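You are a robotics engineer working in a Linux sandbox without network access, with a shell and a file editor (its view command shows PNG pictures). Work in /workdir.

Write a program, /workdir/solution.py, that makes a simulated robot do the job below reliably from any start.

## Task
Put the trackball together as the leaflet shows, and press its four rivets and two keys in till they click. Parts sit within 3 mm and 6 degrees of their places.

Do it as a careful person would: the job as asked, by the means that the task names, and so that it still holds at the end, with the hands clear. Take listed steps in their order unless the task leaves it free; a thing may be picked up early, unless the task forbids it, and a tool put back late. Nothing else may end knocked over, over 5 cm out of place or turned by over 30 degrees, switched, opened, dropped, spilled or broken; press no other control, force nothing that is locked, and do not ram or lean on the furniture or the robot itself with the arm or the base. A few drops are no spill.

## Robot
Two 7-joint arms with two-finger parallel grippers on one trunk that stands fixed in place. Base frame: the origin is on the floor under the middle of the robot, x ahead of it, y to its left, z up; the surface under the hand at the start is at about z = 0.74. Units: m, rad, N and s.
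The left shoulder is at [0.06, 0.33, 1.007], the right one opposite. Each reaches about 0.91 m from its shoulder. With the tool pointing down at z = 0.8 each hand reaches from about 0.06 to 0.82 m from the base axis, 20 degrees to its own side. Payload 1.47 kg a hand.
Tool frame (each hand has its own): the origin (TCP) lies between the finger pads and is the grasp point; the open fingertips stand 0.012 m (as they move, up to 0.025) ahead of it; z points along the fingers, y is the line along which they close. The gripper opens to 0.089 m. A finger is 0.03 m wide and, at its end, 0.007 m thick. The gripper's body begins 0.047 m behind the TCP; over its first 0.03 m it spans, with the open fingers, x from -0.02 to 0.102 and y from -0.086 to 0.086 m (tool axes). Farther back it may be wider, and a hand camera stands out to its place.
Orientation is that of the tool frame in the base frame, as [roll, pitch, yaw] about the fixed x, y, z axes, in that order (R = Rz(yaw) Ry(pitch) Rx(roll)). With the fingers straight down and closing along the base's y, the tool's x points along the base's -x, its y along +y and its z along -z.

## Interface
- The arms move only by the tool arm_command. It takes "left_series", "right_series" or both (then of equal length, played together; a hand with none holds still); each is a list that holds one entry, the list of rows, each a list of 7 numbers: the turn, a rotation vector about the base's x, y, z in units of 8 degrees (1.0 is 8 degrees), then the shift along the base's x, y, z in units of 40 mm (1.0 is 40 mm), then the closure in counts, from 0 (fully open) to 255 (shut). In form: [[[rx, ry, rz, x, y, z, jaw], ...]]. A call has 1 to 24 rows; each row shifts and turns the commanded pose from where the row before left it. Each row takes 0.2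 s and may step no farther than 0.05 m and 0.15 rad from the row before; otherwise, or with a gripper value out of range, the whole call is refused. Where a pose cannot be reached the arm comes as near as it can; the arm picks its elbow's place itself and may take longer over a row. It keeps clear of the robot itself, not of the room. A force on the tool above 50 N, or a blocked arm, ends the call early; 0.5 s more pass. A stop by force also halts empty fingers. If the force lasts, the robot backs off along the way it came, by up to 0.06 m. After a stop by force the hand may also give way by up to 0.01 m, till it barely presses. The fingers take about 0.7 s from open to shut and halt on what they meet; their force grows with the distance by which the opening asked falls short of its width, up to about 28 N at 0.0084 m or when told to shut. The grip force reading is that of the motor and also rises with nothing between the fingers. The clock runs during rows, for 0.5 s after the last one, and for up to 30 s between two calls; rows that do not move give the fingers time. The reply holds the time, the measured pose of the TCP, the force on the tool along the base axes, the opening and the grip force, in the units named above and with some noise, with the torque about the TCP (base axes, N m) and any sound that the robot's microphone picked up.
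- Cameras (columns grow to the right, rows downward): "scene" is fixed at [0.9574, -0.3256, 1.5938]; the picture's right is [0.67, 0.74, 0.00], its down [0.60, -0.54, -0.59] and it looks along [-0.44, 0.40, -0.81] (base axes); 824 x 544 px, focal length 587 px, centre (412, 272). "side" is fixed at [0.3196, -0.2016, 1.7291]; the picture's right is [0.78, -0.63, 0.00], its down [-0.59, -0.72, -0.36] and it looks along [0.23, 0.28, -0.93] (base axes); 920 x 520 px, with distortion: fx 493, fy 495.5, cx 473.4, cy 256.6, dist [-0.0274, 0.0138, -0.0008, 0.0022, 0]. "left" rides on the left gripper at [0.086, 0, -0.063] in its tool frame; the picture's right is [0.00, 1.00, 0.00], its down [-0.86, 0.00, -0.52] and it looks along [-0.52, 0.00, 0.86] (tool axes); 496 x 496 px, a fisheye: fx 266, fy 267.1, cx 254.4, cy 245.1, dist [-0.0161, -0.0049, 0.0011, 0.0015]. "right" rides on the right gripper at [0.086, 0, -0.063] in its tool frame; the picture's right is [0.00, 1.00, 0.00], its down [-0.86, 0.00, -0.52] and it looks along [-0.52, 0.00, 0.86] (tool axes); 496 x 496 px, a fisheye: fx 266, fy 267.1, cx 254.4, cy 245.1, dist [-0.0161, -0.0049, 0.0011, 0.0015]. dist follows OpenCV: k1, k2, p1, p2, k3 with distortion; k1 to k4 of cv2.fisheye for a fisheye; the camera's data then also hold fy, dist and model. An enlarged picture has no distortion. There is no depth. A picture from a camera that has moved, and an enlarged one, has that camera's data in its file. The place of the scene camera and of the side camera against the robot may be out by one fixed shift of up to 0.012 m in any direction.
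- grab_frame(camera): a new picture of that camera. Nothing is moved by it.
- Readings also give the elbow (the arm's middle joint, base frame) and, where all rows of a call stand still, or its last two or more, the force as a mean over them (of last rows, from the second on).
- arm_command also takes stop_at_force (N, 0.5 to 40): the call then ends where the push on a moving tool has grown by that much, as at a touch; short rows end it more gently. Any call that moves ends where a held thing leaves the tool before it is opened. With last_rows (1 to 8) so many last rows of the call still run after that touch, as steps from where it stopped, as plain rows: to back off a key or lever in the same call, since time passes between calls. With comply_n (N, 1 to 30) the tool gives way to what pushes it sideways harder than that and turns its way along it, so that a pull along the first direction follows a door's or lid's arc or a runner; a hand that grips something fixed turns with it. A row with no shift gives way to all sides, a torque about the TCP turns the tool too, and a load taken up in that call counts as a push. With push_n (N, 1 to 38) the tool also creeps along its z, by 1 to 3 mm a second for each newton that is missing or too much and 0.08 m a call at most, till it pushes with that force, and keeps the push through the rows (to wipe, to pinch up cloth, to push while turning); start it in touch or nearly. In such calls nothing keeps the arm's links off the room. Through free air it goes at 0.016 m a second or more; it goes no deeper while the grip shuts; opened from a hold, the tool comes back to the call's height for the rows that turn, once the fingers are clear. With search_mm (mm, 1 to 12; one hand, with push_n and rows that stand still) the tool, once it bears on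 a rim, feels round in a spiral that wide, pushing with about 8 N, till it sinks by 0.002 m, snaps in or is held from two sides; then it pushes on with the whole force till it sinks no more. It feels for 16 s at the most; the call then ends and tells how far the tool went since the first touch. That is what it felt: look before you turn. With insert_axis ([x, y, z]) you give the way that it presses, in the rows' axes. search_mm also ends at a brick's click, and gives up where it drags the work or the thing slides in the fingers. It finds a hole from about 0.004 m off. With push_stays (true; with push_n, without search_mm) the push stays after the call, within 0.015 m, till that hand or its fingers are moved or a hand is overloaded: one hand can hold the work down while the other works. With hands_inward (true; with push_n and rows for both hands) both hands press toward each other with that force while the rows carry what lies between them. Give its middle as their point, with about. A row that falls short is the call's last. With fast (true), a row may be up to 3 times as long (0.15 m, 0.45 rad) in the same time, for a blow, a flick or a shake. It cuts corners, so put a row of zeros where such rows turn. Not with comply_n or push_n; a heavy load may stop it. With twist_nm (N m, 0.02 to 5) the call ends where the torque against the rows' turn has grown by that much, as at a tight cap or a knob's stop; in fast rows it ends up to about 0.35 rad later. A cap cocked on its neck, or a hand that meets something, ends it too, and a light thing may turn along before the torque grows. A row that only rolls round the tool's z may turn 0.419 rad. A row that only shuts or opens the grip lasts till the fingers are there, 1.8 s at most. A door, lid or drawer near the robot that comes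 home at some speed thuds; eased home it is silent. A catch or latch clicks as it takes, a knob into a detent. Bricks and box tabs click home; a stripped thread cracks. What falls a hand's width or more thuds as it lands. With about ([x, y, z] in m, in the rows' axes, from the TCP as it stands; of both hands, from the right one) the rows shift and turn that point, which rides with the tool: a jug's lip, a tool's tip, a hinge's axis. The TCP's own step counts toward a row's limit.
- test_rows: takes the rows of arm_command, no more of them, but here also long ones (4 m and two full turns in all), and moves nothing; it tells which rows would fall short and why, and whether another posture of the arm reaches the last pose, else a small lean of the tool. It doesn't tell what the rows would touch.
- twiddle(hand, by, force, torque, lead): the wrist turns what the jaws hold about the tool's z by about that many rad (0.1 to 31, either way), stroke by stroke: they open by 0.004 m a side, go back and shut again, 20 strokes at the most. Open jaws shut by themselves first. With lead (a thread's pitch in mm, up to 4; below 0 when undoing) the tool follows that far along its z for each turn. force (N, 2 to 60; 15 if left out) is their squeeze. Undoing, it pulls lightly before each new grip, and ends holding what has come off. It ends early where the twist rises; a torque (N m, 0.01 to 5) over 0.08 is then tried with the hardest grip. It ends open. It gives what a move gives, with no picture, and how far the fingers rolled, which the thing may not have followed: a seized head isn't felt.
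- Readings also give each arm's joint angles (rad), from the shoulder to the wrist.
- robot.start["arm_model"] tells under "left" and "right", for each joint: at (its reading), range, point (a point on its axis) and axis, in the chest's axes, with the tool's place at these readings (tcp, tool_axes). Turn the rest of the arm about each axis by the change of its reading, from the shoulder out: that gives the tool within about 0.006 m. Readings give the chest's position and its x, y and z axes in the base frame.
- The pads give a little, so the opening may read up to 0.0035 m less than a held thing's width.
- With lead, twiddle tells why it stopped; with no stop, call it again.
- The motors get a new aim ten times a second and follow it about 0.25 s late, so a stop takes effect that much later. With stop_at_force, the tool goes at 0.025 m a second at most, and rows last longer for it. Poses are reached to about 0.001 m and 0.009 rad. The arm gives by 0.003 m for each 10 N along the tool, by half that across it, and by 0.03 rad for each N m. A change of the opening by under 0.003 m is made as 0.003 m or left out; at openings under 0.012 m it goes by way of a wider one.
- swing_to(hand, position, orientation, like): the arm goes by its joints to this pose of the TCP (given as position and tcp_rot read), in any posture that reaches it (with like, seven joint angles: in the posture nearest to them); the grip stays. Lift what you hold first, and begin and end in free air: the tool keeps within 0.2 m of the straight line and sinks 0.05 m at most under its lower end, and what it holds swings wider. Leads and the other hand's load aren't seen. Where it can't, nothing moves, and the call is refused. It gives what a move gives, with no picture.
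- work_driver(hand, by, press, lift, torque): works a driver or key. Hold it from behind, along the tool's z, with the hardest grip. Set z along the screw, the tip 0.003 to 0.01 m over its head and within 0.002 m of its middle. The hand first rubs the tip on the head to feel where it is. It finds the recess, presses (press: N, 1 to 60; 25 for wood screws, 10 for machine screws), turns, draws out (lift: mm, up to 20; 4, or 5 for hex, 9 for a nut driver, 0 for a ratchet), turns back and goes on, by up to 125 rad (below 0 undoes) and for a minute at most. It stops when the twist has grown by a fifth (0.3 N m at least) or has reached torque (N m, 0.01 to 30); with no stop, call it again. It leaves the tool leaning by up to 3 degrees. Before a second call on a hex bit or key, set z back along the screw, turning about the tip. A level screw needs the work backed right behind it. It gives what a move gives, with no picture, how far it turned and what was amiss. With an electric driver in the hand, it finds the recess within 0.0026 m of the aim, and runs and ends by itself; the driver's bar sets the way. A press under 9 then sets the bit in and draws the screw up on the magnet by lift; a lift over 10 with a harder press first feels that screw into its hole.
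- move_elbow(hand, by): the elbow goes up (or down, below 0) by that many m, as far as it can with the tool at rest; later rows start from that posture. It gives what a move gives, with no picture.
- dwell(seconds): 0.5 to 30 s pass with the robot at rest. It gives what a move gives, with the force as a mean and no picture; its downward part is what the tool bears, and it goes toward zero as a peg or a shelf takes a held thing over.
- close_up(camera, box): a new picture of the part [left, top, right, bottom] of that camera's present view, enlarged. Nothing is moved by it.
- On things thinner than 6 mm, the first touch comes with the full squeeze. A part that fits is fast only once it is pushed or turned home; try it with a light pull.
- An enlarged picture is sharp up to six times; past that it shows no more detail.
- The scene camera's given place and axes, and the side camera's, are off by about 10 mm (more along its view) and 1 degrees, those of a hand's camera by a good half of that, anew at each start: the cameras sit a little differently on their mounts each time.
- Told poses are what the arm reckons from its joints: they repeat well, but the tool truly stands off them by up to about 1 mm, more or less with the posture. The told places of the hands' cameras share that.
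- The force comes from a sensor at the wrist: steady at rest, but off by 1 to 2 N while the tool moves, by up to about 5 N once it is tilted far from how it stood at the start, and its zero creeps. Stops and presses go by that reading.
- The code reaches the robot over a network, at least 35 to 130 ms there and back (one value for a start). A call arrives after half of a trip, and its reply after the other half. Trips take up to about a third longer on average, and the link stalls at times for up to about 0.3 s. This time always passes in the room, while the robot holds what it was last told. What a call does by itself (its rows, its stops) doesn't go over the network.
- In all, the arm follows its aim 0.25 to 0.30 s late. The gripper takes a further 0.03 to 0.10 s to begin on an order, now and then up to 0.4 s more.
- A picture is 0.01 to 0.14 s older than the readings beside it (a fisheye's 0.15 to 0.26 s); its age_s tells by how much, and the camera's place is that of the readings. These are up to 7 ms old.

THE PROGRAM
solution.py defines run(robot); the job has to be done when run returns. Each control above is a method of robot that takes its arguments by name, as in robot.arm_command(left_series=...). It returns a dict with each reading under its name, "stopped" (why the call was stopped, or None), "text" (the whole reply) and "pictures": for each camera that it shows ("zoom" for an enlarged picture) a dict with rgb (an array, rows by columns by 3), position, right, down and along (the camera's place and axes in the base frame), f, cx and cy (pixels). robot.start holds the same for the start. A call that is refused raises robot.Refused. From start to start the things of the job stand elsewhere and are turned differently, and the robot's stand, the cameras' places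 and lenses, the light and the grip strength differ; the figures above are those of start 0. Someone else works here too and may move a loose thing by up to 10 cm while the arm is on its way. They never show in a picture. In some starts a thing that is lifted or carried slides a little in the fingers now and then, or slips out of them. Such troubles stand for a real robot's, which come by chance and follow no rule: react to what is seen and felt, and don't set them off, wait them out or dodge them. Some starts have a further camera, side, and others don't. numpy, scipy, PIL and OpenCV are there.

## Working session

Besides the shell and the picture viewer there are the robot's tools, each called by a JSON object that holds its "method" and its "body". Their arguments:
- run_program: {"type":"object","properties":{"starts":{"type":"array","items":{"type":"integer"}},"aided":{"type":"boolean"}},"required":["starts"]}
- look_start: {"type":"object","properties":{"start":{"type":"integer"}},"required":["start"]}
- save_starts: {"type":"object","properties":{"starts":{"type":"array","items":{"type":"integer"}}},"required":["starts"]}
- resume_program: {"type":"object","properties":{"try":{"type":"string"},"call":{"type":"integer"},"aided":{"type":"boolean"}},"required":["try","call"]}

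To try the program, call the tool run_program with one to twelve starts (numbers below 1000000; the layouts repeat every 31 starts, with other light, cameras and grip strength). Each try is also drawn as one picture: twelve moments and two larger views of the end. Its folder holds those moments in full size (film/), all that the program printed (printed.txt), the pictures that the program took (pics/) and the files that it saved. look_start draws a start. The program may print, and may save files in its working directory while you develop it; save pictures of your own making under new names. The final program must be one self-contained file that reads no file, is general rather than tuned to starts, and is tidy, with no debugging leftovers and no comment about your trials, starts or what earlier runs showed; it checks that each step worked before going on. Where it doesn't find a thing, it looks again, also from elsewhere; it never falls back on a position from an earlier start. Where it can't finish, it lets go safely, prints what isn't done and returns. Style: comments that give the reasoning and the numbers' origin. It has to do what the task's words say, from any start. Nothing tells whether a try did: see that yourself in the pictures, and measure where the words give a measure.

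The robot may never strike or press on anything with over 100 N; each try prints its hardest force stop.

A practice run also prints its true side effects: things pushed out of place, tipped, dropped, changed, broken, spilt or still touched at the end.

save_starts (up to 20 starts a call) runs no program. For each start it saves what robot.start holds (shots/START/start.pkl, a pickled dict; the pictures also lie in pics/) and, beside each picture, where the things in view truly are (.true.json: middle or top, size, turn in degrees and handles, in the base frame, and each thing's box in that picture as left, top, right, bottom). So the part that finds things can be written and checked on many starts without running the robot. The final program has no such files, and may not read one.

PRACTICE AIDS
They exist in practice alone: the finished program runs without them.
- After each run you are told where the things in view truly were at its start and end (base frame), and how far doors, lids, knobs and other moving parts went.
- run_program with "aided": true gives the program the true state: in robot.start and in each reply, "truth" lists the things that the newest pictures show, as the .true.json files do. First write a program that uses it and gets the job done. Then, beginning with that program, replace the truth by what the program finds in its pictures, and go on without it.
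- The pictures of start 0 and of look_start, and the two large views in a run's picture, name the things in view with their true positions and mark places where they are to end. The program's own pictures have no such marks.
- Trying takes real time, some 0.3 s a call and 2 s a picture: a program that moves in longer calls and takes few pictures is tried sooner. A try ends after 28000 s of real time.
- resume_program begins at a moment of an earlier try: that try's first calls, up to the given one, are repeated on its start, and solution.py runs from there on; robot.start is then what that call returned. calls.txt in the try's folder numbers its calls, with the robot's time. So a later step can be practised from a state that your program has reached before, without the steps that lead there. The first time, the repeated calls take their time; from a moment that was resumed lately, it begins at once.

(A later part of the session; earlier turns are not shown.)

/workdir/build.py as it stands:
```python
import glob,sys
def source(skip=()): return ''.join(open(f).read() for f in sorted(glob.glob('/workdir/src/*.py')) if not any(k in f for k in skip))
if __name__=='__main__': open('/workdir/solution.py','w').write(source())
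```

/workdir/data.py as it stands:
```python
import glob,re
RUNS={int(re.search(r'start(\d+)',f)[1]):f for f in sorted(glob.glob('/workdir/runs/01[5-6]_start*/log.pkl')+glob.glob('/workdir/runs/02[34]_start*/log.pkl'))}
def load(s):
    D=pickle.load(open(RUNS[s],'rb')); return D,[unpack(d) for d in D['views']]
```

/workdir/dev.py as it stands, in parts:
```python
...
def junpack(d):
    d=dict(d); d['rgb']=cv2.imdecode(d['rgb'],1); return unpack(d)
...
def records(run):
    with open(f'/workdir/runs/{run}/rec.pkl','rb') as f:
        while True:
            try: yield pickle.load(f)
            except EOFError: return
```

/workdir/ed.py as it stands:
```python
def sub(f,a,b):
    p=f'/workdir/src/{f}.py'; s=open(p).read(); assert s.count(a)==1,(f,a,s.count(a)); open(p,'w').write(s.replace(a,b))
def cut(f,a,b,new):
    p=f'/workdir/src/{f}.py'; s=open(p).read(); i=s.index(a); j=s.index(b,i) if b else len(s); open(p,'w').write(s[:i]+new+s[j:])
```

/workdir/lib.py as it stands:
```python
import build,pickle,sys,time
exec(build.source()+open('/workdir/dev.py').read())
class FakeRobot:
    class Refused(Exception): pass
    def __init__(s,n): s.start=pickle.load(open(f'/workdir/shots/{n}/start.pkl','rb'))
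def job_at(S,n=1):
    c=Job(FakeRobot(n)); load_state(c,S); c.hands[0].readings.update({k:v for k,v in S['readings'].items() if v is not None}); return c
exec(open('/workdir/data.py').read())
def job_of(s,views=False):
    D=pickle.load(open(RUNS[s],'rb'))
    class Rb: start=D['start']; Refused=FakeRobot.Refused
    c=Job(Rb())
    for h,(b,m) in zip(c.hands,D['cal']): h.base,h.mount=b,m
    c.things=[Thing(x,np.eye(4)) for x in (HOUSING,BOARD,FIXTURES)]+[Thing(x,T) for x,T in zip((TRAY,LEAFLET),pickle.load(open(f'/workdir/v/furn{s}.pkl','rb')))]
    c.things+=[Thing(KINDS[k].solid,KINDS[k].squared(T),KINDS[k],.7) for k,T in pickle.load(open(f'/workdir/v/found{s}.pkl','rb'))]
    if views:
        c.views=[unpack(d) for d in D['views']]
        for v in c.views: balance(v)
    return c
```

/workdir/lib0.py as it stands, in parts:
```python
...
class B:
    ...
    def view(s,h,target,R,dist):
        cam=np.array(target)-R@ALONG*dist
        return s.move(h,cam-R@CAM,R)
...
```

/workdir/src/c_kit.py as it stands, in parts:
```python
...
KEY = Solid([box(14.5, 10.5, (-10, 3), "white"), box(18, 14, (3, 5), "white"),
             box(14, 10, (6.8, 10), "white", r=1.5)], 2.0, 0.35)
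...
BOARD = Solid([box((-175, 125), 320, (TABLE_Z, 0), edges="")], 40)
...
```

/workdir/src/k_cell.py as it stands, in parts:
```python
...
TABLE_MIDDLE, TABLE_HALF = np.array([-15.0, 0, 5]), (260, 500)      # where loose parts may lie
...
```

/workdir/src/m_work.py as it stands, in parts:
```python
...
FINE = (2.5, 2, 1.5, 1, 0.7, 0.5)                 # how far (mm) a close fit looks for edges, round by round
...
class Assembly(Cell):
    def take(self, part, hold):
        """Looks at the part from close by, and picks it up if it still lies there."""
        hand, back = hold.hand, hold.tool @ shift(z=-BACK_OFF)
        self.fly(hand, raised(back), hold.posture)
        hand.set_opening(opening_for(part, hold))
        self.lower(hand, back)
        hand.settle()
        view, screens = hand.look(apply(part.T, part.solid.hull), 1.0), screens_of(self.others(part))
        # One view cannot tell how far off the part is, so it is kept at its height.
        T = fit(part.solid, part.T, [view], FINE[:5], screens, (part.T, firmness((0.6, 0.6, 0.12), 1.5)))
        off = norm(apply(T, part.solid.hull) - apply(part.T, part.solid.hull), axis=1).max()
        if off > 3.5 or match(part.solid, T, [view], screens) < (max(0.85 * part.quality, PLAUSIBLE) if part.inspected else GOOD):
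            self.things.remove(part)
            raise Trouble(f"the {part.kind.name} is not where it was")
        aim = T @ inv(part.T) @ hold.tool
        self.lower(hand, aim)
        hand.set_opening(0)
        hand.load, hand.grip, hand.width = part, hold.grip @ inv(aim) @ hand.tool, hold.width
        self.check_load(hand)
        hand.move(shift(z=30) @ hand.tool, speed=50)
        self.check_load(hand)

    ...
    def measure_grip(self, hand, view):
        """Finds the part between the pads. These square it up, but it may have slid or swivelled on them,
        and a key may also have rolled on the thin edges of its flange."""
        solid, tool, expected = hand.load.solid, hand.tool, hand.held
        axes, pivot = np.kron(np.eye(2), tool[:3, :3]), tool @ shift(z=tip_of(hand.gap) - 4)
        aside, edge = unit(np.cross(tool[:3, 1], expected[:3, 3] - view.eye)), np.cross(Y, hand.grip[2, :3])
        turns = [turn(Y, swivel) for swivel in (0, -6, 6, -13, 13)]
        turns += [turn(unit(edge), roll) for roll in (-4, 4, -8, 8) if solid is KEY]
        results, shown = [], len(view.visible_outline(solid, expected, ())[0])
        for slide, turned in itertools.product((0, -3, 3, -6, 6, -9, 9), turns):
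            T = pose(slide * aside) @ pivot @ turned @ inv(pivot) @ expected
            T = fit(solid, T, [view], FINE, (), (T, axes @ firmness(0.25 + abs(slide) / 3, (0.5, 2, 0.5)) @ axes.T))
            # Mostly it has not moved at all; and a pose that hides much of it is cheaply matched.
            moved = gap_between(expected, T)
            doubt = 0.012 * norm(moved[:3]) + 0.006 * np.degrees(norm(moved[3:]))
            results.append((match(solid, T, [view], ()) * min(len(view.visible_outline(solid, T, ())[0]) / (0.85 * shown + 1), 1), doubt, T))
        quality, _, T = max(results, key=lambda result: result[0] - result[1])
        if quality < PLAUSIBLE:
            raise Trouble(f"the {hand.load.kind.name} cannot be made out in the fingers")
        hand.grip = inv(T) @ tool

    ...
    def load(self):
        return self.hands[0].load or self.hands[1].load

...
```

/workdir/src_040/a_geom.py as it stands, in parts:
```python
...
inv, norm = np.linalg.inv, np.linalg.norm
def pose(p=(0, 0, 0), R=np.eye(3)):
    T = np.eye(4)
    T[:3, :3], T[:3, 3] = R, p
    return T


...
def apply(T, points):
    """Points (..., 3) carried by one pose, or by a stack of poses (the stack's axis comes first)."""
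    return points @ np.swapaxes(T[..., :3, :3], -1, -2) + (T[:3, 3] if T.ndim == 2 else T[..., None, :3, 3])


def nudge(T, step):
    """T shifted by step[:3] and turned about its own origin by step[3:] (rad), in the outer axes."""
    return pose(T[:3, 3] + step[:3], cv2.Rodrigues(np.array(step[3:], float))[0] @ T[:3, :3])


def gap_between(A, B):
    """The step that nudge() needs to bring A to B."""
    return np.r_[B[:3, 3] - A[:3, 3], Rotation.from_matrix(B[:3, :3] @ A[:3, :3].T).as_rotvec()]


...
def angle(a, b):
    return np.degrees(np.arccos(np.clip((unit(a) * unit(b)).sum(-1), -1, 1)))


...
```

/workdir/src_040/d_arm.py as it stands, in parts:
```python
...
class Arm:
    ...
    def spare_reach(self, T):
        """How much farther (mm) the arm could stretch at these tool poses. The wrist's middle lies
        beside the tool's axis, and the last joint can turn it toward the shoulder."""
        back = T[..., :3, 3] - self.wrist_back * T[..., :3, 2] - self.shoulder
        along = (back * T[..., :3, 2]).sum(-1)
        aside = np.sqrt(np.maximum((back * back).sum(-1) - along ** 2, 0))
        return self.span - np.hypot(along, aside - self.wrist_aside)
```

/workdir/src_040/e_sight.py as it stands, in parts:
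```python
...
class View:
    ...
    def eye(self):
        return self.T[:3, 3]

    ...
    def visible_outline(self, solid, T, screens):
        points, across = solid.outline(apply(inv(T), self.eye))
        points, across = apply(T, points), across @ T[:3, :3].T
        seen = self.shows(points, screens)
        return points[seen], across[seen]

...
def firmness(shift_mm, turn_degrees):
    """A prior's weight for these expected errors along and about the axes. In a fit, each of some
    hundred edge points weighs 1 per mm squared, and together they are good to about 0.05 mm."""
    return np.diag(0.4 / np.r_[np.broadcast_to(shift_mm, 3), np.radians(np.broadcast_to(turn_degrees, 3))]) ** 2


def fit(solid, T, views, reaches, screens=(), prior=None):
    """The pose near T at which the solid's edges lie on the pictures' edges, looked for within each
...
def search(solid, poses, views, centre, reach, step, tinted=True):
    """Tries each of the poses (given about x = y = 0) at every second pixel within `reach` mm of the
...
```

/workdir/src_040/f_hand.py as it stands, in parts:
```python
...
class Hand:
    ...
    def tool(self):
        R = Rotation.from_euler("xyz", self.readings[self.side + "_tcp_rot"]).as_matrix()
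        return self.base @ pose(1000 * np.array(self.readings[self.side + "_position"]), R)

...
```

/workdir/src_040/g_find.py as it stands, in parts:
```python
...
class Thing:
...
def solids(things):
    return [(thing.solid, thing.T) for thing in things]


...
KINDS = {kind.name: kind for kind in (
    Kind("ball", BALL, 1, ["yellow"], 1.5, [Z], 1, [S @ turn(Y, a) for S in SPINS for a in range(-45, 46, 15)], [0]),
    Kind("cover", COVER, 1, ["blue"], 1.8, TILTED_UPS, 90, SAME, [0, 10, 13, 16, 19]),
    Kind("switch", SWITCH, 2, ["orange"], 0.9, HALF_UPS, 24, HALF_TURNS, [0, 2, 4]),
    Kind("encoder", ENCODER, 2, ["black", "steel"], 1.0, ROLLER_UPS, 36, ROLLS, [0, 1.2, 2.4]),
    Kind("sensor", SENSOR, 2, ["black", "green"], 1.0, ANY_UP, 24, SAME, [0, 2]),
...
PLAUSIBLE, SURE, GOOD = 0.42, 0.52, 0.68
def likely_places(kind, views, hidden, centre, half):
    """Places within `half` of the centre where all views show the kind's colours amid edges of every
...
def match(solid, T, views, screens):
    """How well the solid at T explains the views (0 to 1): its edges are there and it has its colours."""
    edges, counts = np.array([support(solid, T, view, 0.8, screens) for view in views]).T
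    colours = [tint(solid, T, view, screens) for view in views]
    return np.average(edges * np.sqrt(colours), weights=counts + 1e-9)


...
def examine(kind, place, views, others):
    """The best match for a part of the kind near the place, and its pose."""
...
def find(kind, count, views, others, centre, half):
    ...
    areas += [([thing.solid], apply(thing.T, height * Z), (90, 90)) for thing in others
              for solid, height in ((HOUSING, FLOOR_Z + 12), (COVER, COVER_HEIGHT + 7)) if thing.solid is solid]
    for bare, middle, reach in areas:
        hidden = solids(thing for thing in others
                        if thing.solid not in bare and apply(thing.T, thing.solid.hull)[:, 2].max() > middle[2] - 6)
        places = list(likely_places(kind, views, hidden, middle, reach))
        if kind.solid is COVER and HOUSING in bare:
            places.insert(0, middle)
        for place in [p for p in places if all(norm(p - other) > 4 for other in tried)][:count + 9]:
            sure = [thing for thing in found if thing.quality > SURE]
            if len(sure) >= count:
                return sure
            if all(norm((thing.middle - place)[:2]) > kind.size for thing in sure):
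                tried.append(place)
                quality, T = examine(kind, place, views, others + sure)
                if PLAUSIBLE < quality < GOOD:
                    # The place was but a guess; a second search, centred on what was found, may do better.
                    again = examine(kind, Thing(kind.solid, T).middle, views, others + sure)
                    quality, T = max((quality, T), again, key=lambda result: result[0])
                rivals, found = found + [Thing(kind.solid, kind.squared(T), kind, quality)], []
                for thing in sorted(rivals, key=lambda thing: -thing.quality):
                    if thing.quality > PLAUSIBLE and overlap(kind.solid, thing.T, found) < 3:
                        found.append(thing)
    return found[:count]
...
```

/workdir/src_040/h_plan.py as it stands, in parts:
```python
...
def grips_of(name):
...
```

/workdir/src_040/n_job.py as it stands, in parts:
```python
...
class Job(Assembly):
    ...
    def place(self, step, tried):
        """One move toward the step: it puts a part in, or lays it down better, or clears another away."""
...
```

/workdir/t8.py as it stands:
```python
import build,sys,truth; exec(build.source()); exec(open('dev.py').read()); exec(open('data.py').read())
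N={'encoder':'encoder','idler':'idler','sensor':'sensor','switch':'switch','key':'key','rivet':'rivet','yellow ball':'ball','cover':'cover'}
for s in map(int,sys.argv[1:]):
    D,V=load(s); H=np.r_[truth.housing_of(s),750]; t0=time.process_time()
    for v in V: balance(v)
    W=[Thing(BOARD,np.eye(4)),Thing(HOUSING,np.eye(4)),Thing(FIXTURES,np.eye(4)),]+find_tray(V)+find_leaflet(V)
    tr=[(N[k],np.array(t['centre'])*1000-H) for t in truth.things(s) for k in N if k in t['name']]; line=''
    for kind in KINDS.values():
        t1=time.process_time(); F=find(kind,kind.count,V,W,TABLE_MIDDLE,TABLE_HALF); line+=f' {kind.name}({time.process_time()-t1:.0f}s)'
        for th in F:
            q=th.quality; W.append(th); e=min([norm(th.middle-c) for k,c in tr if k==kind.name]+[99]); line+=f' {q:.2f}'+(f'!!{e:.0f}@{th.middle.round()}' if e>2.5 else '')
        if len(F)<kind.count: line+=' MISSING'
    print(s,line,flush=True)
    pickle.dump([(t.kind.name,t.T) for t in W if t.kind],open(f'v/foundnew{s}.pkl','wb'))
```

View /workdir/v/m.png

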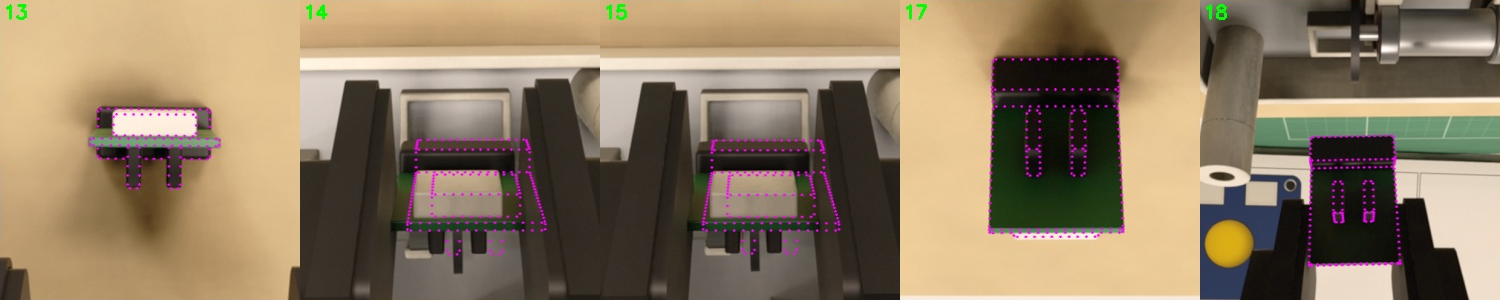

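```bash
cd /workdir && cat > t77.py <<'EOF'
from lib import *
import glob
rows=[]
for f in sorted(glob.glob('runs/04[01]_start*/rec.pkl')):
    run=f.split('/')[1]; last=None
    for k,r in enumerate(records(run)):
        if r['tag']=='take':
            c=job_at(r['state']); h=[h for h in c.hands if h.side==r['side']][0]
            if h.load is None or h.gap<1.2: last=None; continue
            G=grips_of(h.load.kind.name).T; n=G[np.abs((G-h.grip)[:,:3]*(30,30,30,1)).sum((1,2)).argmin()]
            d=gap_between(np.eye(4),inv(n)@h.grip)*[1,1,1,57,57,57]; last=(run,k,h.load.kind.name,h.side,d,h.spare_reach(h.tool),h.joints)
        if r['tag']=='grip' and last:
            c=job_at(r['state']); h=[h for h in c.hands if h.load][0]; v=junpack(r['view'])
            rows.append(last+(match(h.load.solid,h.held,[v],()),)); last=None
D=np.array([r[4] for r in rows]); print(len(D),np.percentile(np.abs(D),[50,90,99],axis=0).round(2))
for r in rows:
    if abs(r[4][1])>1.0 or r[-1]<0.68: print(*r[:4],r[4].round(1),round(r[5]),r[6].round(2),round(r[-1],2))
EOF
python3 t77.py
```

```text
221 [[0.35 0.33 0.33 0.13 0.14 0.13]
 [0.84 0.9  0.82 0.32 0.31 0.32]
 [0.97 1.25 1.18 0.51 0.44 0.51]]
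040_start124 22 sensor left [-0.1  1.1 -1.1  0.3 -0.   0.1] 237 [ 0.02  0.24  0.03  2.17 -0.    0.72 -2.64] 0.83
040_start124 27 switch right [-0.2  0.3 -0.2 -0.  -0.2  0. ] 271 [ 0.55  0.21  0.14  2.31 -0.06  0.65  2.02] 0.64
040_start124 32 switch left [-0.4 -0.9 -0.2  0.   0.2 -0. ] 73 [ 0.02  0.83  0.04  1.36  0.14  0.72 -0.59] 0.66
040_start129 27 switch left [-0.4 -0.1 -0.2  0.1  0.1  0.3] 172 [ 0.19  0.45  0.01  1.9  -0.    0.78  0.03] 0.6
040_start129 92 key right [ 0.3 -0.6  0.2  0.1 -0.2  0.1] 18 [ 0.22  1.08 -0.02  0.87 -0.21  1.   -2.28] 0.57
040_start131 62 rivet right [-0.3 -1.2 -0.4  0.1  0.2 -0.2] 77 [-0.15  0.77  0.    1.39 -0.02  1.22 -0.12] 0.88
040_start131 79 key right [ 0.6  0.1 -0.3  0.3 -0.2  0.3] 101 [-0.44  0.74  0.18  1.51  0.54  1.17 -1.56] 0.56
040_start132 2 encoder left [-0.1  1.1 -0.3 -0.1  0.3 -0.1] 185 [0.16 0.42 0.03 1.95 0.17 0.73 0.13] 0.84
040_start132 37 switch left [-0.8 -0.  -0.4  0.5  0.   0.4] 369 [ 0.18 -0.11  0.    2.66 -0.01  0.58  0.15] 0.61
040_start132 42 switch left [-0.3 -0.2 -0.3 -0.1 -0.2 -0. ] 304 [ 0.49  0.08 -0.03  2.43  0.02  0.62 -0.14] 0.58
040_start132 108 key right [ 0.4  1.1 -0.6 -0.1  0.1 -0. ] 311 [-0.07  0.1  -0.    2.46  0.    0.6   1.16] 0.75
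040_start133 2 encoder left [-0.3 -1.1  0.1  0.3  0.  -0. ] 84 [0.09 0.72 0.   1.43 0.05 1.11 1.92] 0.92
040_start133 32 switch left [ 0.2 -0.  -0.1 -0.1  0.3  0.2] 191 [ 0.1   0.4   0.    1.98  0.01  0.74 -0.03] 0.59
040_start133 66 rivet left [-0.4  1.  -0.2 -0.2 -0.2  0.2] 182 [ 0.71  0.84  0.    1.94 -0.04 -0.67  0.01] 0.85
040_start133 94 key left [ 0.8  0.4  0.3 -0.2  0.3  0.1] 91 [0.55 0.71 0.01 1.48 0.04 0.95 0.93] 0.64
040_start134 20 sensor left [-0.  -0.1  0.2 -0.2 -0.2  0.2] 86 [ 0.38  0.7  -0.03  1.44 -0.06  1.5  -0.14] 0.66
040_start134 30 switch left [-0.9 -0.5 -0.1  0.4  0.2  0.1] 365 [ 1.06  0.71  0.06  2.39  1.21 -1.06 -0.08] 0.65
040_start136 33 switch right [-0.9 -1.3 -0.1 -0.3  0.2 -0. ] 256 [ 0.61  0.25  0.15  2.25 -0.07  0.67  2.3 ] 0.63
040_start136 41 switch left [-0.4 -1.   0.3  0.2  0.1  0. ] 404 [ 0.39 -0.09 -0.06  2.78  0.28  0.21 -0.47] 0.84
040_start136 51 switch right [ 0.9 -0.2  0.4  0.1 -0.2 -0. ] 118 [ 0.32  0.86  0.52  1.59  0.65  0.21 -1.37] 0.43
040_start137 37 switch left [-0.  -1.1 -0.   0.   0.1  0.2] 81 [ 0.33  0.74  0.04  1.42 -0.02  0.97 -2.81] 0.71
040_start137 84 key right [ 0.4  1.1 -0.6  0.2  0.1 -0.3] 238 [ 0.03  0.27  0.02  2.18 -0.03  0.72 -1.5 ] 0.69
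040_start142 88 key left [ 0.3  0.3 -0.  -0.2  0.  -0.1] 99 [ 0.57  0.68 -0.02  1.52  0.05  0.95  2.37] 0.66
040_start143 60 idler left [ 0.1 -1.1  0.1 -0.1 -0.1 -0. ] 145 [0.28 0.55 0.   1.77 0.01 0.82 0.55] 0.81
040_start143 88 sensor left [-0.7 -0.4  0.5  0.3  0.1 -0.2] 188 [0.44 0.4  0.07 1.96 0.28 0.94 0.89] 0.59
040_start143 107 switch left [-0.  -0.1  0.1 -0.2  0.1  0.3] 333 [-0.05  0.02  0.01  2.54  0.02  0.58 -1.31] 0.66
040_start143 116 switch left [-0.1  1.1 -0.2  0.3  0.2  0. ] 163 [ 0.19  0.49 -0.04  1.86  0.04  0.79  2.49] 0.66
040_start143 125 switch left [ 0.9  0.4  0.6  0.  -0.1  0.5] 393 [-0.06 -0.07  0.05  2.74 -0.31  0.25 -2.53] 0.58
040_start143 179 rivet right [ 0.4 -1.1 -0.2  0.2 -0.  -0.3] 82 [-0.33  0.83  0.18  1.4   0.46  1.39 -2.36] 0.58
040_start143 212 key right [-0.   0.6  0.   0.   0.1 -0.2] 230 [ 0.47  0.29  0.03  2.15 -0.01  0.72 -2.09] 0.6
040_start144 2 encoder left [ 0.4 -1.2  0.1 -0.4 -0.3  0.1] 271 [-0.    0.16 -0.    2.31 -0.06  0.8   1.32] 0.88
040_start144 34 switch left [-0.2 -0.4 -0.2 -0.2 -0.4  0.3] 200 [ 0.66  0.38  0.02  2.02 -0.01  0.74  0.81] 0.65
040_start144 49 rivet right [-0.   1.1  0.3  0.1 -0.   0. ] 241 [ 0.5   0.25 -0.    2.19 -0.    0.7   0.03] 0.9
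040_start145 32 switch left [ 0.4  0.8 -0.3 -0.4 -0.1  0.3] 56 [ 0.48  0.88 -0.07  1.24 -0.15  0.82  0.79] 0.61
040_start145 85 key left [ 0.3 -0.1  0.1 -0.  -0.  -0.1] 157 [ 0.39  0.43  0.12  1.82  0.33  0.75 -1.31] 0.63
040_start145 90 key right [-0.1  1.3  0.1  0.1  0.4 -0.3] 262 [0.39 0.21 0.02 2.27 0.02 0.65 1.97] 0.56
041_start131 17 sensor right [ 0.4  1.2  0.4  0.1  0.1 -0.2] 132 [ 0.76  0.59 -0.08  1.7  -0.27  0.71  1.13] 0.73
041_start133 26 sensor left [ 0.6 -1.2 -0.2  0.3  0.1 -0.1] 103 [ 0.33  0.7  -0.18  1.53 -0.45  1.06  2.  ] 0.58
```

```bash
cd /workdir && grep -n "stock" runs/040_start124/log.txt | cut -c1-700; cat > t78.py <<'EOF'
from lib import *
import glob
rows=[]
for f in sorted(glob.glob('runs/04[01]_start*/rec.pkl'))[int(sys.argv[1])::2]:
    run=f.split('/')[1]; last=None
    for k,r in enumerate(records(run)):
        if r['tag']=='take':
            c=job_at(r['state']); h=[h for h in c.hands if h.side==r['side']][0]
            if h.load is None or h.gap<1.2: last=None; continue
            G=grips_of(h.load.kind.name).T; n=G[np.abs((G-h.grip)[:,:3]*(30,30,30,1)).sum((1,2)).argmin()]
            d=gap_between(np.eye(4),inv(n)@h.grip); last=(n@nudge(np.eye(4),d*(1,0,1,0,1,0)),d) if abs(d[1])>.6 else None
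        if r['tag']=='grip' and last:
            c=job_at(r['state']); h=[h for h in c.hands if h.load][0]; v=junpack(r['view'])
            old=match(h.load.solid,h.held,[v],()); T0=h.held; h.grip=last[0]
            try: c.measure_grip(h,v)
            except Trouble: pass
            new=match(h.load.solid,h.held,[v],()); rows.append((old,new,norm(gap_between(T0,h.held)[:3])))
            if abs(new-old)>.025: print(run,k,h.load.kind.name,round(last[1][1],1),round(old,2),round(new,2),(gap_between(T0,h.held)*[1,1,1,57,57,57]).round(1),flush=True)
            last=None
print(len(rows),np.mean(rows,0))
EOF
(python3 t78.py 0 > /tmp/a.txt 2>&1 &); python3 t78.py 1; sleep 20; cat /tmp/a.txt
```

```text
1:  stock 8 gone [] new bal[8,125,29]0.85/0 cov[19,-170,17]0.90/0 swi[-212,-36,0]0.82/0 swi[145,283,0]0.80/0 enc[-11,239,11]0.77/7 enc[-124,90,10]0.76/7 sen[-132,305,17]0.82/0 sen[-68,318,17]0.80/0 riv[-104,-315,7]0.84/90 riv[-115,-110,7]0.83/89 riv[-138,-353,-4]0.82/73 riv[-116,-268,7]0.82/90 idl[-218,186,-2]0.78/0 key[-92,-355,-1]0.67/1
107:  stock 4 gone [] new 
108:  stock 8 gone [] new 
111:  stock 4 gone [] new 
112:  stock 8 gone [] new key[-18,-329,6]0.69/21
040_start137 85 key 1.1 0.69 0.59 [0.7 0.6 0.7 0.7 0.2 0.2]
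040_start143 99 switch 0.8 0.68 0.63 [ 1.   0.1 -0.1 -0.2 -0.  -0. ]
040_start143 180 rivet -1.1 0.58 0.72 [ 1.  -0.6 -0.2 -1.2  0.4  0.2]
041_start133 27 sensor -1.2 0.58 0.79 [ 0.   2.7 -0.   0.  -0.   0.3]
30 [0.76 0.76 0.44]
30 [0.82 0.82 0.18]
```

```bash
cd /workdir && cat > e3.py <<'EOF'
from ed import *
sub('m_work','''        hand.load, hand.grip, hand.width = part, hold.grip @ inv(aim) @ hand.tool, hold.width
''','''        # The jaws centre the part and square it up; only along the pads does the arm's miss remain.
        miss = gap_between(np.eye(4), inv(aim) @ hand.tool) * (1, 0, 1, 0, 1, 0)
        hand.load, hand.grip, hand.width = part, hold.grip @ nudge(np.eye(4), miss), hold.width
''')
sub('m_work','''        results, shown = [], len(view.visible_outline(solid, expected, ())[0])
        for slide, turned in itertools.product((0, -3, 3, -6, 6, -9, 9), turns):
            T = pose(slide * aside) @ pivot @ turned @ inv(pivot) @ expected
            T = fit(solid, T, [view], FINE, (), (T, axes @ firmness(0.25 + abs(slide) / 3, (0.5, 2, 0.5)) @ axes.T))
''','''        guesses = list(itertools.product(np.outer((0, -3, 3, -6, 6, -9, 9), aside), turns))
        # Across the jaws it only seems to move, by the millimetre to which the camera's place is known.
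        guesses += [(across * tool[:3, 1], np.eye(4)) for across in (-1.3, 1.3)]
        results, shown = [], len(view.visible_outline(solid, expected, ())[0])
        for slide, turned in guesses:
            T = pose(slide) @ pivot @ turned @ inv(pivot) @ expected
            T = fit(solid, T, [view], FINE, (), (T, axes @ firmness(0.25 + norm(slide) / 3, (0.5, 2, 0.5)) @ axes.T))
''')
EOF
python3 e3.py; sed -i 's/if abs(d\[1\])>.6 else None/if True else None/' t78.py; (python3 t78.py 0 > /tmp/a.txt 2>&1 &); python3 t78.py 1; sleep 30; cat /tmp/a.txt
cat > t79.py <<'EOF'
from lib import *
R=[r for r in records('040_start124') if r['tag']=='stock']
for r in R:
    if len(r['views'])<8: continue
    c=job_at(r['state']); views=[junpack(v) for v in r['views']]; others=[t for t in c.things if not(t.kind is KINDS['key'] and norm(t.middle-(-18,-329,6))<9)]
    hidden=solids(t for t in others if t.solid is not BOARD and apply(t.T,t.solid.hull)[:,2].max()>-1)
    P=likely_places(KINDS['key'],views,hidden,TABLE_MIDDLE,TABLE_HALF); d=norm((P-(-18,-329,0))[:,:2],axis=1); k=np.nonzero(d<30)[0]
    print(k,d[k].round(),[ (round(q,2),T[:3,3].round()) for i in k[:2] for q,T in [examine(KINDS['key'],P[i],views,others)]])
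EOF
python3 t79.py
```

```text
040_start137 85 key 1.1 0.69 0.72 [-0.2  0.1  0.1  0.1  0.4  0. ]
040_start143 99 switch 0.8 0.68 0.63 [ 1.   0.1 -0.1 -0.2 -0.  -0. ]
040_start143 180 rivet -1.1 0.58 0.8 [ 2.1 -1.2 -0.3 -2.1  0.6  0.2]
041_start133 27 sensor -1.2 0.58 0.81 [0.  2.9 0.1 0.1 0.1 0.1]
118 [0.8  0.81 0.36]
040_start124 76 key -0.4 0.72 0.75 [-0.4 -0.4 -0.6 -0.3  0.4 -0.4]
040_start136 67 rivet 0.3 0.84 0.89 [-0.3  0.2  0.1 -0.   0.   0.1]
103 [0.82 0.82 0.23]
[0] [18.] [(np.float64(0.41), array([ -17., -329.,    7.]))]
[0] [18.] [(np.float64(0.0), array([ -18., -331.,    2.]))]
[0] [18.] [(np.float64(0.0), array([ -18., -330.,    3.]))]
```

```bash
cd /workdir && cat >> t79.py <<'EOF'
    q,T=examine(KINDS['key'],P[k[0]],views,others); t0=time.process_time()
    q,T=examine(KINDS['key'],Thing(KEY,T).middle,views,others); print('   again',round(q,2),T[:3,3].round(),angle(T[:3,2],Z),time.process_time()-t0)
EOF
python3 t79.py
```

```text
[0] [18.] [(np.float64(0.41), array([ -17., -329.,    7.]))]
   again 0.68 [ -18. -328.    7.] 22.783783478335014 1.4639823390000002
[0] [18.] [(np.float64(0.0), array([ -18., -331.,    2.]))]
   again 0.68 [ -18. -329.    7.] 21.2387304958997 2.2026933779999993
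[0] [18.] [(np.float64(0.0), array([ -18., -330.,    3.]))]
   again 0.69 [ -18. -329.    6.] 20.88477608399913 1.2964772599999996
```

```bash
cd /workdir && grep -ho "gap [0-3]\.[0-9]" runs/03[3459]_start*/log.txt runs/04*_start*/log.txt | sort | uniq -c; grep -h "took encoder.* 2.0 gap" runs/0[34]*/log.txt | cut -c1-170; cat > e4.py <<'EOF'
from ed import *
sub('g_find','for place in [p for p in places if all(norm(p - other) > 4 for other in tried)][:count + 9]:','for rank, place in enumerate([p for p in places if all(norm(p - other) > 4 for other in tried)][:count + 9]):')
sub('g_find','if PLAUSIBLE < quality < GOOD:','if quality < GOOD and (quality > PLAUSIBLE or rank < count):')
EOF
python3 e4.py; (timeout 500 python3 t8.py 0 2 4 6 8 > /tmp/a.txt 2>&1 &); timeout 500 python3 t8.py 1 3 22 24 29; sleep 10; cat /tmp/a.txt
```

```text
    282 gap 0.0
      1 gap 1.1
      2 gap 2.0
  took encoder [39.0, 48.3, 18.0] left 2.0 gap 2.0 lean 7 cost 6.2 match 0.87 of 0.77 off [-0.1, -0.5, -0.0] pic 0 
  took encoder [88.0, 338.5, -0.5] left 2.0 gap 1.1 lean 7 cost 6.3 match 0.81 of 0.62 off [1.0, -0.2, 0.0] pic 3 the encoder is not rightly in the fingers
  took encoder [88.5, 336.4, 0.8] left 2.0 gap 0.0 lean 16 cost 6.6 match 0.87 of 0.64 off [0.7, -0.8, 0.0] pic 4 the encoder is not rightly in the fingers
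  took encoder [87.9, 337.7, 0.1] left 2.0 gap 2.0 lean 6 cost 6.3 match 0.81 of 0.65 off [0.3, -0.2, -0.0] pic 3 
1  ball(1s) 0.74 cover(3s) 0.84 switch(2s) 0.71 0.70 encoder(3s) 0.71 0.69 sensor(4s) 0.76 0.72 rivet(3s) 0.76 0.73 0.73 0.70 idler(6s) 0.67 key(7s) 0.62 0.61
3  ball(1s) 0.81 cover(2s) 0.89 switch(2s) 0.77 0.74 encoder(4s) 0.77 0.70 sensor(3s) 0.77 0.75 rivet(3s) 0.79 0.78 0.73 0.72 idler(3s) 0.72 key(8s) 0.65 0.60
22  ball(1s) 0.72 cover(2s) 0.84 switch(2s) 0.77 0.77 encoder(7s) 0.76 0.76 sensor(3s) 0.76 0.72 rivet(3s) 0.77 0.77 0.75 0.73 idler(6s) 0.66 key(7s) 0.56 0.56
24  ball(1s) 0.75 cover(3s) 0.91 switch(5s) 0.68 0.67 encoder(2s) 0.71 0.68 sensor(6s) 0.72 0.71 rivet(3s) 0.88 0.84 0.84 0.81 idler(8s) 0.67 key(2s) 0.73 0.73
29  ball(1s) 0.77 cover(3s) 0.91 switch(2s) 0.73 0.70 encoder(8s) 0.74 0.70 sensor(8s) 0.75 0.72 rivet(3s) 0.84 0.83 0.82 0.77 idler(4s) 0.68 key(5s) 0.68 0.64
0  ball(1s) 0.80 cover(2s) 0.86 switch(2s) 0.79 0.78 encoder(4s) 0.72 0.71 sensor(4s) 0.76 0.73 rivet(3s) 0.81 0.80 0.77 0.75 idler(5s) 0.74 key(8s) 0.63 0.63
2  ball(1s) 0.72 cover(2s) 0.85 switch(3s) 0.69 0.67 encoder(11s) 0.66 0.64 sensor(9s) 0.71 0.69 rivet(3s) 0.79 0.75 0.75 0.72 idler(6s) 0.62 key(8s) 0.63 0.60
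4  ball(1s) 0.81 cover(3s) 0.89 switch(2s) 0.78 0.78 encoder(2s) 0.81 0.75 sensor(3s) 0.78 0.76 rivet(3s) 0.84 0.84 0.80 0.78 idler(4s) 0.69 key(5s) 0.70 0.65
6  ball(1s) 0.78 cover(3s) 0.89 switch(2s) 0.78 0.74 encoder(3s) 0.82 0.68 sensor(4s) 0.80 0.78 rivet(12s) 0.82 0.82 0.81 0.81 idler(5s) 0.72 key(5s) 0.69 0.63
```

```bash
cd /workdir && cat build.py && python3 build.py && head -30 solution.py && cat > lint.py <<'EOF'
import ast,re,collections
s=open('solution.py').read(); t=ast.parse(s)
words=collections.Counter(re.findall(r'\w+',s))
for n in ast.walk(t):
    if isinstance(n,(ast.FunctionDef,ast.ClassDef)) and words[n.name]<2 and not n.name.startswith('__'): print('unused',n.name)
for n in t.body:
    if isinstance(n,ast.Assign):
        for x in ast.walk(n.targets[0]):
            if isinstance(x,ast.Name) and words[x.id]<2: print('unused',x.id)
    if isinstance(n,(ast.Import,ast.ImportFrom)):
        for a in n.names:
            if words[a.asname or a.name]<2: print('unused import',a.name)
print(len(s.splitlines()),'lines; longest',max(map(len,s.splitlines())), 'over 130:',sum(len(l)>130 for l in s.splitlines()))
for i,l in enumerate(s.splitlines(),1):
    if re.search(r'\bopen\(|pickle|imwrite|truth|\btrial|debug|TODO|\brun \d|start \d|print\(',l): print(i,l.strip())
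EOF
python3 lint.py; cat src/e_sight.py | head -150
```

```text
import glob,sys
def source(skip=()): return ''.join(open(f).read() for f in sorted(glob.glob('/workdir/src/*.py')) if not any(k in f for k in skip))
if __name__=='__main__': open('/workdir/solution.py','w').write(source())
import contextlib
import copy
import functools
import itertools

import cv2
import numpy as np
from scipy.ndimage import map_coordinates
from scipy.optimize import least_squares
from scipy.spatial.transform import Rotation

# ----------------------------------------------------------------------------------------------
# Poses and solids. Lengths are millimetres and angles degrees, except at the robot's interface.
# ----------------------------------------------------------------------------------------------

X, Y, Z = np.eye(3)
inv, norm = np.linalg.inv, np.linalg.norm


def pose(p=(0, 0, 0), R=np.eye(3)):
    T = np.eye(4)
    T[:3, :3], T[:3, 3] = R, p
    return T


def shift(x=0.0, y=0.0, z=0.0):
    return pose((x, y, z))


def turn(axis, degrees):
2176 lines; longest 141 over 130: 7
2155 print(f"Step {step + 1}, {verb} the {STEPS[step][0]}: {trouble}.")
2165 print(f"Looking over the table: {trouble}.")
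2176 print(f"Not done: {'; '.join(left)}." if left else "The trackball is together, and its rivets and keys have clicked.")


# ----------------------------------------------------------------------------------------------
# Seeing: a known shape is first searched for over many poses, then fitted to the pictures' edges.
# ----------------------------------------------------------------------------------------------

class View:
    """An enlarged picture, the pose T of its camera, and the solids that stand in the way."""

    def __init__(self, picture, T, gain, screens=()):
        self.rgb, self.T, self.gain, self.screens = picture["rgb"], T, gain, list(screens)
        self.f, self.middle = picture["f"], np.array([picture["cx"], picture["cy"]]) - 0.5

    @property
    def eye(self):
        return self.T[:3, 3]

    def project(self, points):
        local = (points - self.eye) @ self.T[:3, :3]
        return local[..., :2] / np.maximum(local[..., 2:], 1.0) * self.f + self.middle

    def shows(self, points, screens=()):
        u = self.project(points)
        seen = (u > 2).all(1) & (u < np.array(self.rgb.shape[1::-1]) - 3).all(1)
        for solid, T in self.screens + list(screens):
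            if seen.any():
                seen[seen] = ~solid.blocks(apply(inv(T), self.eye), apply(inv(T), points[seen]))
        return seen

    def sample(self, u, blur):
        """Balanced colours at the pixels u (rows, columns, 2), smoothed over `blur` pixels."""
        image = cv2.GaussianBlur(self.rgb, (0, 0), max(blur, 0.6)).astype(np.float32)
        return cv2.remap(image, u.astype(np.float32), None, cv2.INTER_LINEAR, None, cv2.BORDER_REPLICATE) * self.gain

    def edges_near(self, points, across, reach):
        """The colour steps on a line through each point: their offsets (mm) and strengths (0 to 1)."""
        u = self.project(points)
        sideways = self.project(points + across) - u
        along = self.project(points + 0.4 * unit(np.cross(across, points - self.eye))) - u
        scale = np.median(norm(sideways, axis=1))
        step = max(0.7 / scale, reach / 14)
        offsets = np.arange(-16, 17) * step
        lines = u[:, None] + offsets[:, None] * sideways[:, None]
        colours = self.sample(np.vstack([lines + k * along[:, None] for k in (-1, 0, 1)]), 0.7 * step * scale)
        colours = colours.reshape(3, len(u), -1, 3).mean(0)
        slope = norm(colours[:, 2:] - colours[:, :-2], axis=2)
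        before, here, after = slope[:, :-2], slope[:, 1:-1], slope[:, 2:]
        between = np.clip(0.5 * (after - before) / np.maximum(2 * here - after - before, 1e-6), -0.5, 0.5)
        contrast = here / (colours[:, 2:-2].mean(2) + 15)
        # A step of an eighth of the brightness counts half; grain and the board's texture stay well below it.
        return offsets[2:-2] + between * step, ((here > before) & (here >= after)) / (1 + (0.12 / (contrast + 1e-6)) ** 2)

    def visible_outline(self, solid, T, screens):
        points, across = solid.outline(apply(inv(T), self.eye))
        points, across = apply(T, points), across @ T[:3, :3].T
        seen = self.shows(points, screens)
        return points[seen], across[seen]

    def plan_view(self, centre, half, step, hidden=()):
        """The picture laid onto the level plane through `centre` (rows along x, columns along y, 2 x half
        of each), and where it counts: inside the picture, clear of the fingers and the `hidden` solids."""
        plane = centre + step * np.stack(np.meshgrid(*(np.arange(-n, n) for n in half), [0], indexing="ij"), -1)[:, :, 0]
        u = self.project(plane).astype(np.float32)
        clear = np.ones(self.rgb.shape[:2], np.uint8)
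        for solid, T in self.screens + list(hidden):
            for hull in solid.hulls:
                corners = np.clip(self.project(apply(T, hull)), -3e4, 3e4).astype(np.int32)
                cv2.fillConvexPoly(clear, cv2.convexHull(corners), 0)
        clear = cv2.erode(cv2.remap(clear, u, None, cv2.INTER_NEAREST), np.ones((3, 3)))
        return self.sample(u, 0.5 * step * self.f / norm(centre - self.eye)), clear > 0


def firmness(shift_mm, turn_degrees):
    """A prior's weight for these expected errors along and about the axes. In a fit, each of some
    hundred edge points weighs 1 per mm squared, and together they are good to about 0.05 mm."""
    return np.diag(0.4 / np.r_[np.broadcast_to(shift_mm, 3), np.radians(np.broadcast_to(turn_degrees, 3))]) ** 2


def fit(solid, T, views, reaches, screens=(), prior=None):
    """The pose near T at which the solid's edges lie on the pictures' edges, looked for within each
    of the `reaches` (mm) in turn. Every nearby colour step pulls, and the pull narrows, so that a
    shadow beside the true edge loses out. A prior is a pose and a 6 x 6 weight for gap_between()."""
    hold = 0.05 * np.diag([1, 1, 1] + [solid.radius ** 2] * 3)
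    for reach in reaches:
        found = []
        for view in views:
            points, across = view.visible_outline(solid, T, screens)
            if len(points):
                found.append((np.c_[across, np.cross(points - T[:3, 3], across)], *view.edges_near(points, across, reach)))
        if not found:
            break
        J, offsets, strengths = (np.vstack(column) for column in zip(*found))
        wish, weight = (gap_between(T, prior[0]), prior[1]) if prior else (np.zeros(6), 0 * hold)
        step = np.zeros(6)
        for width in reach * np.array([0.5, 0.5, 0.4, 0.4, 0.3, 0.3, 0.25, 0.25]):
            pull = strengths * np.exp(-0.5 * ((offsets - (J @ step)[:, None]) / width) ** 2)
            total = pull.sum(1) + 1e-9
            trust = total / (total + 0.3)
            step = np.linalg.solve(J.T @ (J * trust[:, None]) + hold + weight,
                                   J.T @ (trust * (pull * offsets).sum(1) / total) + weight @ wish)
        T = nudge(T, step)
    return T


def support(solid, T, view, tolerance, screens=()):
    """The share of the solid's visible edge points that have a colour step within the tolerance (mm),
    and the number of these points."""
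    points, across = view.visible_outline(solid, T, screens)
    if not len(points):
        return 0.0, 0
    offsets, strengths = view.edges_near(points, across, 3 * tolerance)
    return (strengths * np.exp(-0.5 * (offsets / tolerance) ** 2)).max(1).mean(), len(points)


SIGHTS, BINS = spread(160), 8


@functools.cache
def template(solid, sight):
    """A fixed number of edge points and of face points, as seen from one of the SIGHTS."""
    eye, count = 400 * SIGHTS[sight], int(40 + 1.5 * solid.radius)
    points, across = solid.outline(eye)
    faces, colours, facing = solid.surface(eye)
    some = np.linspace(0, len(points) - 1, count).astype(int)
    others = np.searchsorted(np.cumsum(facing) / facing.sum(), (np.arange(count) + 0.5) / count)
    return points[some], across[some], faces[others], colours[others]


def gradients(plan):
    """How clear an edge there is at each pixel (0 to 1), and twice the direction across it."""
    gx, gy = cv2.Sobel(plan, -1, 0, 1) / 4, cv2.Sobel(plan, -1, 1, 0) / 4
    xx, yy, xy = (gx * gx).sum(2), (gy * gy).sum(2), (gx * gy).sum(2)
    contrast = np.hypot(xx - yy, 2 * xy) / (plan.mean(2) + 15) ** 2
    return contrast / (contrast + 0.15 ** 2), np.arctan2(2 * xy, xx - yy)


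def edge_maps(plan):
    """For each of BINS directions, how clear an edge runs across that direction at or beside a pixel."""
    strength, heading = gradients(plan)
    return [cv2.dilate(strength * np.maximum(np.cos(heading - 2 * np.pi * k / BINS), 0), np.ones((3, 3)))
            for k in range(BINS)]


def colour_maps(rgb):
    """How well balanced pixels go with each of the COLOURS (0 to 1). The bounds lie between the values
    measured on the parts and those on the board (0, 0.12, 0.22), the mat and the table."""
    def ramp(value, low, high):
        return np.clip((value - low) / (high - low), 0, 1)

    r, g, b = np.moveaxis(np.log(rgb + 8), -1, 0)
```

```bash
cd /workdir && cat > e5.py <<'EOF'
p='/workdir/src/a_geom.py'; s=open(p).read()
open(p,'w').write('''"""Puts the trackball together in the leaflet's order: rollers, sensors, switches, ball, cover, rivets, keys.

The hands' cameras are calibrated on the housing, and the loose parts are found by fitting their shapes to
pictures from several sides. Each part is gripped in a way that also suits its seat (or is first laid down
so that there is one), measured in the fingers, and felt into place. The housing is looked over after every
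part, and rivets and keys are pressed till they are heard to click. After any mishap the robot looks again.
"""

'''+s)
EOF
python3 e5.py && python3 build.py && python3 lint.py && awk 'length>130{print FILENAME": "FNR": "$0}' src/*.py
```

```text
2184 lines; longest 141 over 130: 7
2163 print(f"Step {step + 1}, {verb} the {STEPS[step][0]}: {trouble}.")
2173 print(f"Looking over the table: {trouble}.")
2184 print(f"Not done: {'; '.join(left)}." if left else "The trackball is together, and its rivets and keys have clicked.")
src/h_plan.py: 184:         entries = both_ways(pinch(solid, shift((end - 17.1) / 2) @ across_x, end + 17.1, disc[norm(disc, axis=1) < 7.5], pitches=[180]))
src/h_plan.py: 185:         entries += pinch(solid, np.eye(4), 16, np.vstack([patch((-17, -12), (0, 0)), patch((12, 17), (0, 0))]), 4, range(120, 241, 15))
src/h_plan.py: 254:         site.poses, site.tools, site.cost, site.postures = self.poses[k:k + 1], self.tools[:, k:k + 1], self.cost[..., k:k + 1], {}
src/k_cell.py: 258:         return [self.view_from(hand, place + half * turn(Z, heading)[:3, :3] @ (1, 0, 2.2), place, heading, square(place, half), 2)
src/m_work.py: 79:             results.append((match(solid, T, [view], ()) * min(len(view.visible_outline(solid, T, ())[0]) / (0.85 * shown + 1), 1), doubt, T))
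src/n_job.py: 102:             if limit > LIMITS[0] and self.turn_over(grips, ((part, self.slanted(part, grips), goal) for part, _, goal in options)):
src/n_job.py: 124:             holds = choose(grips, source) and choose(grips, goal) and plan_rest(self.hands, grips, part, self.others(part), source, goal)
```

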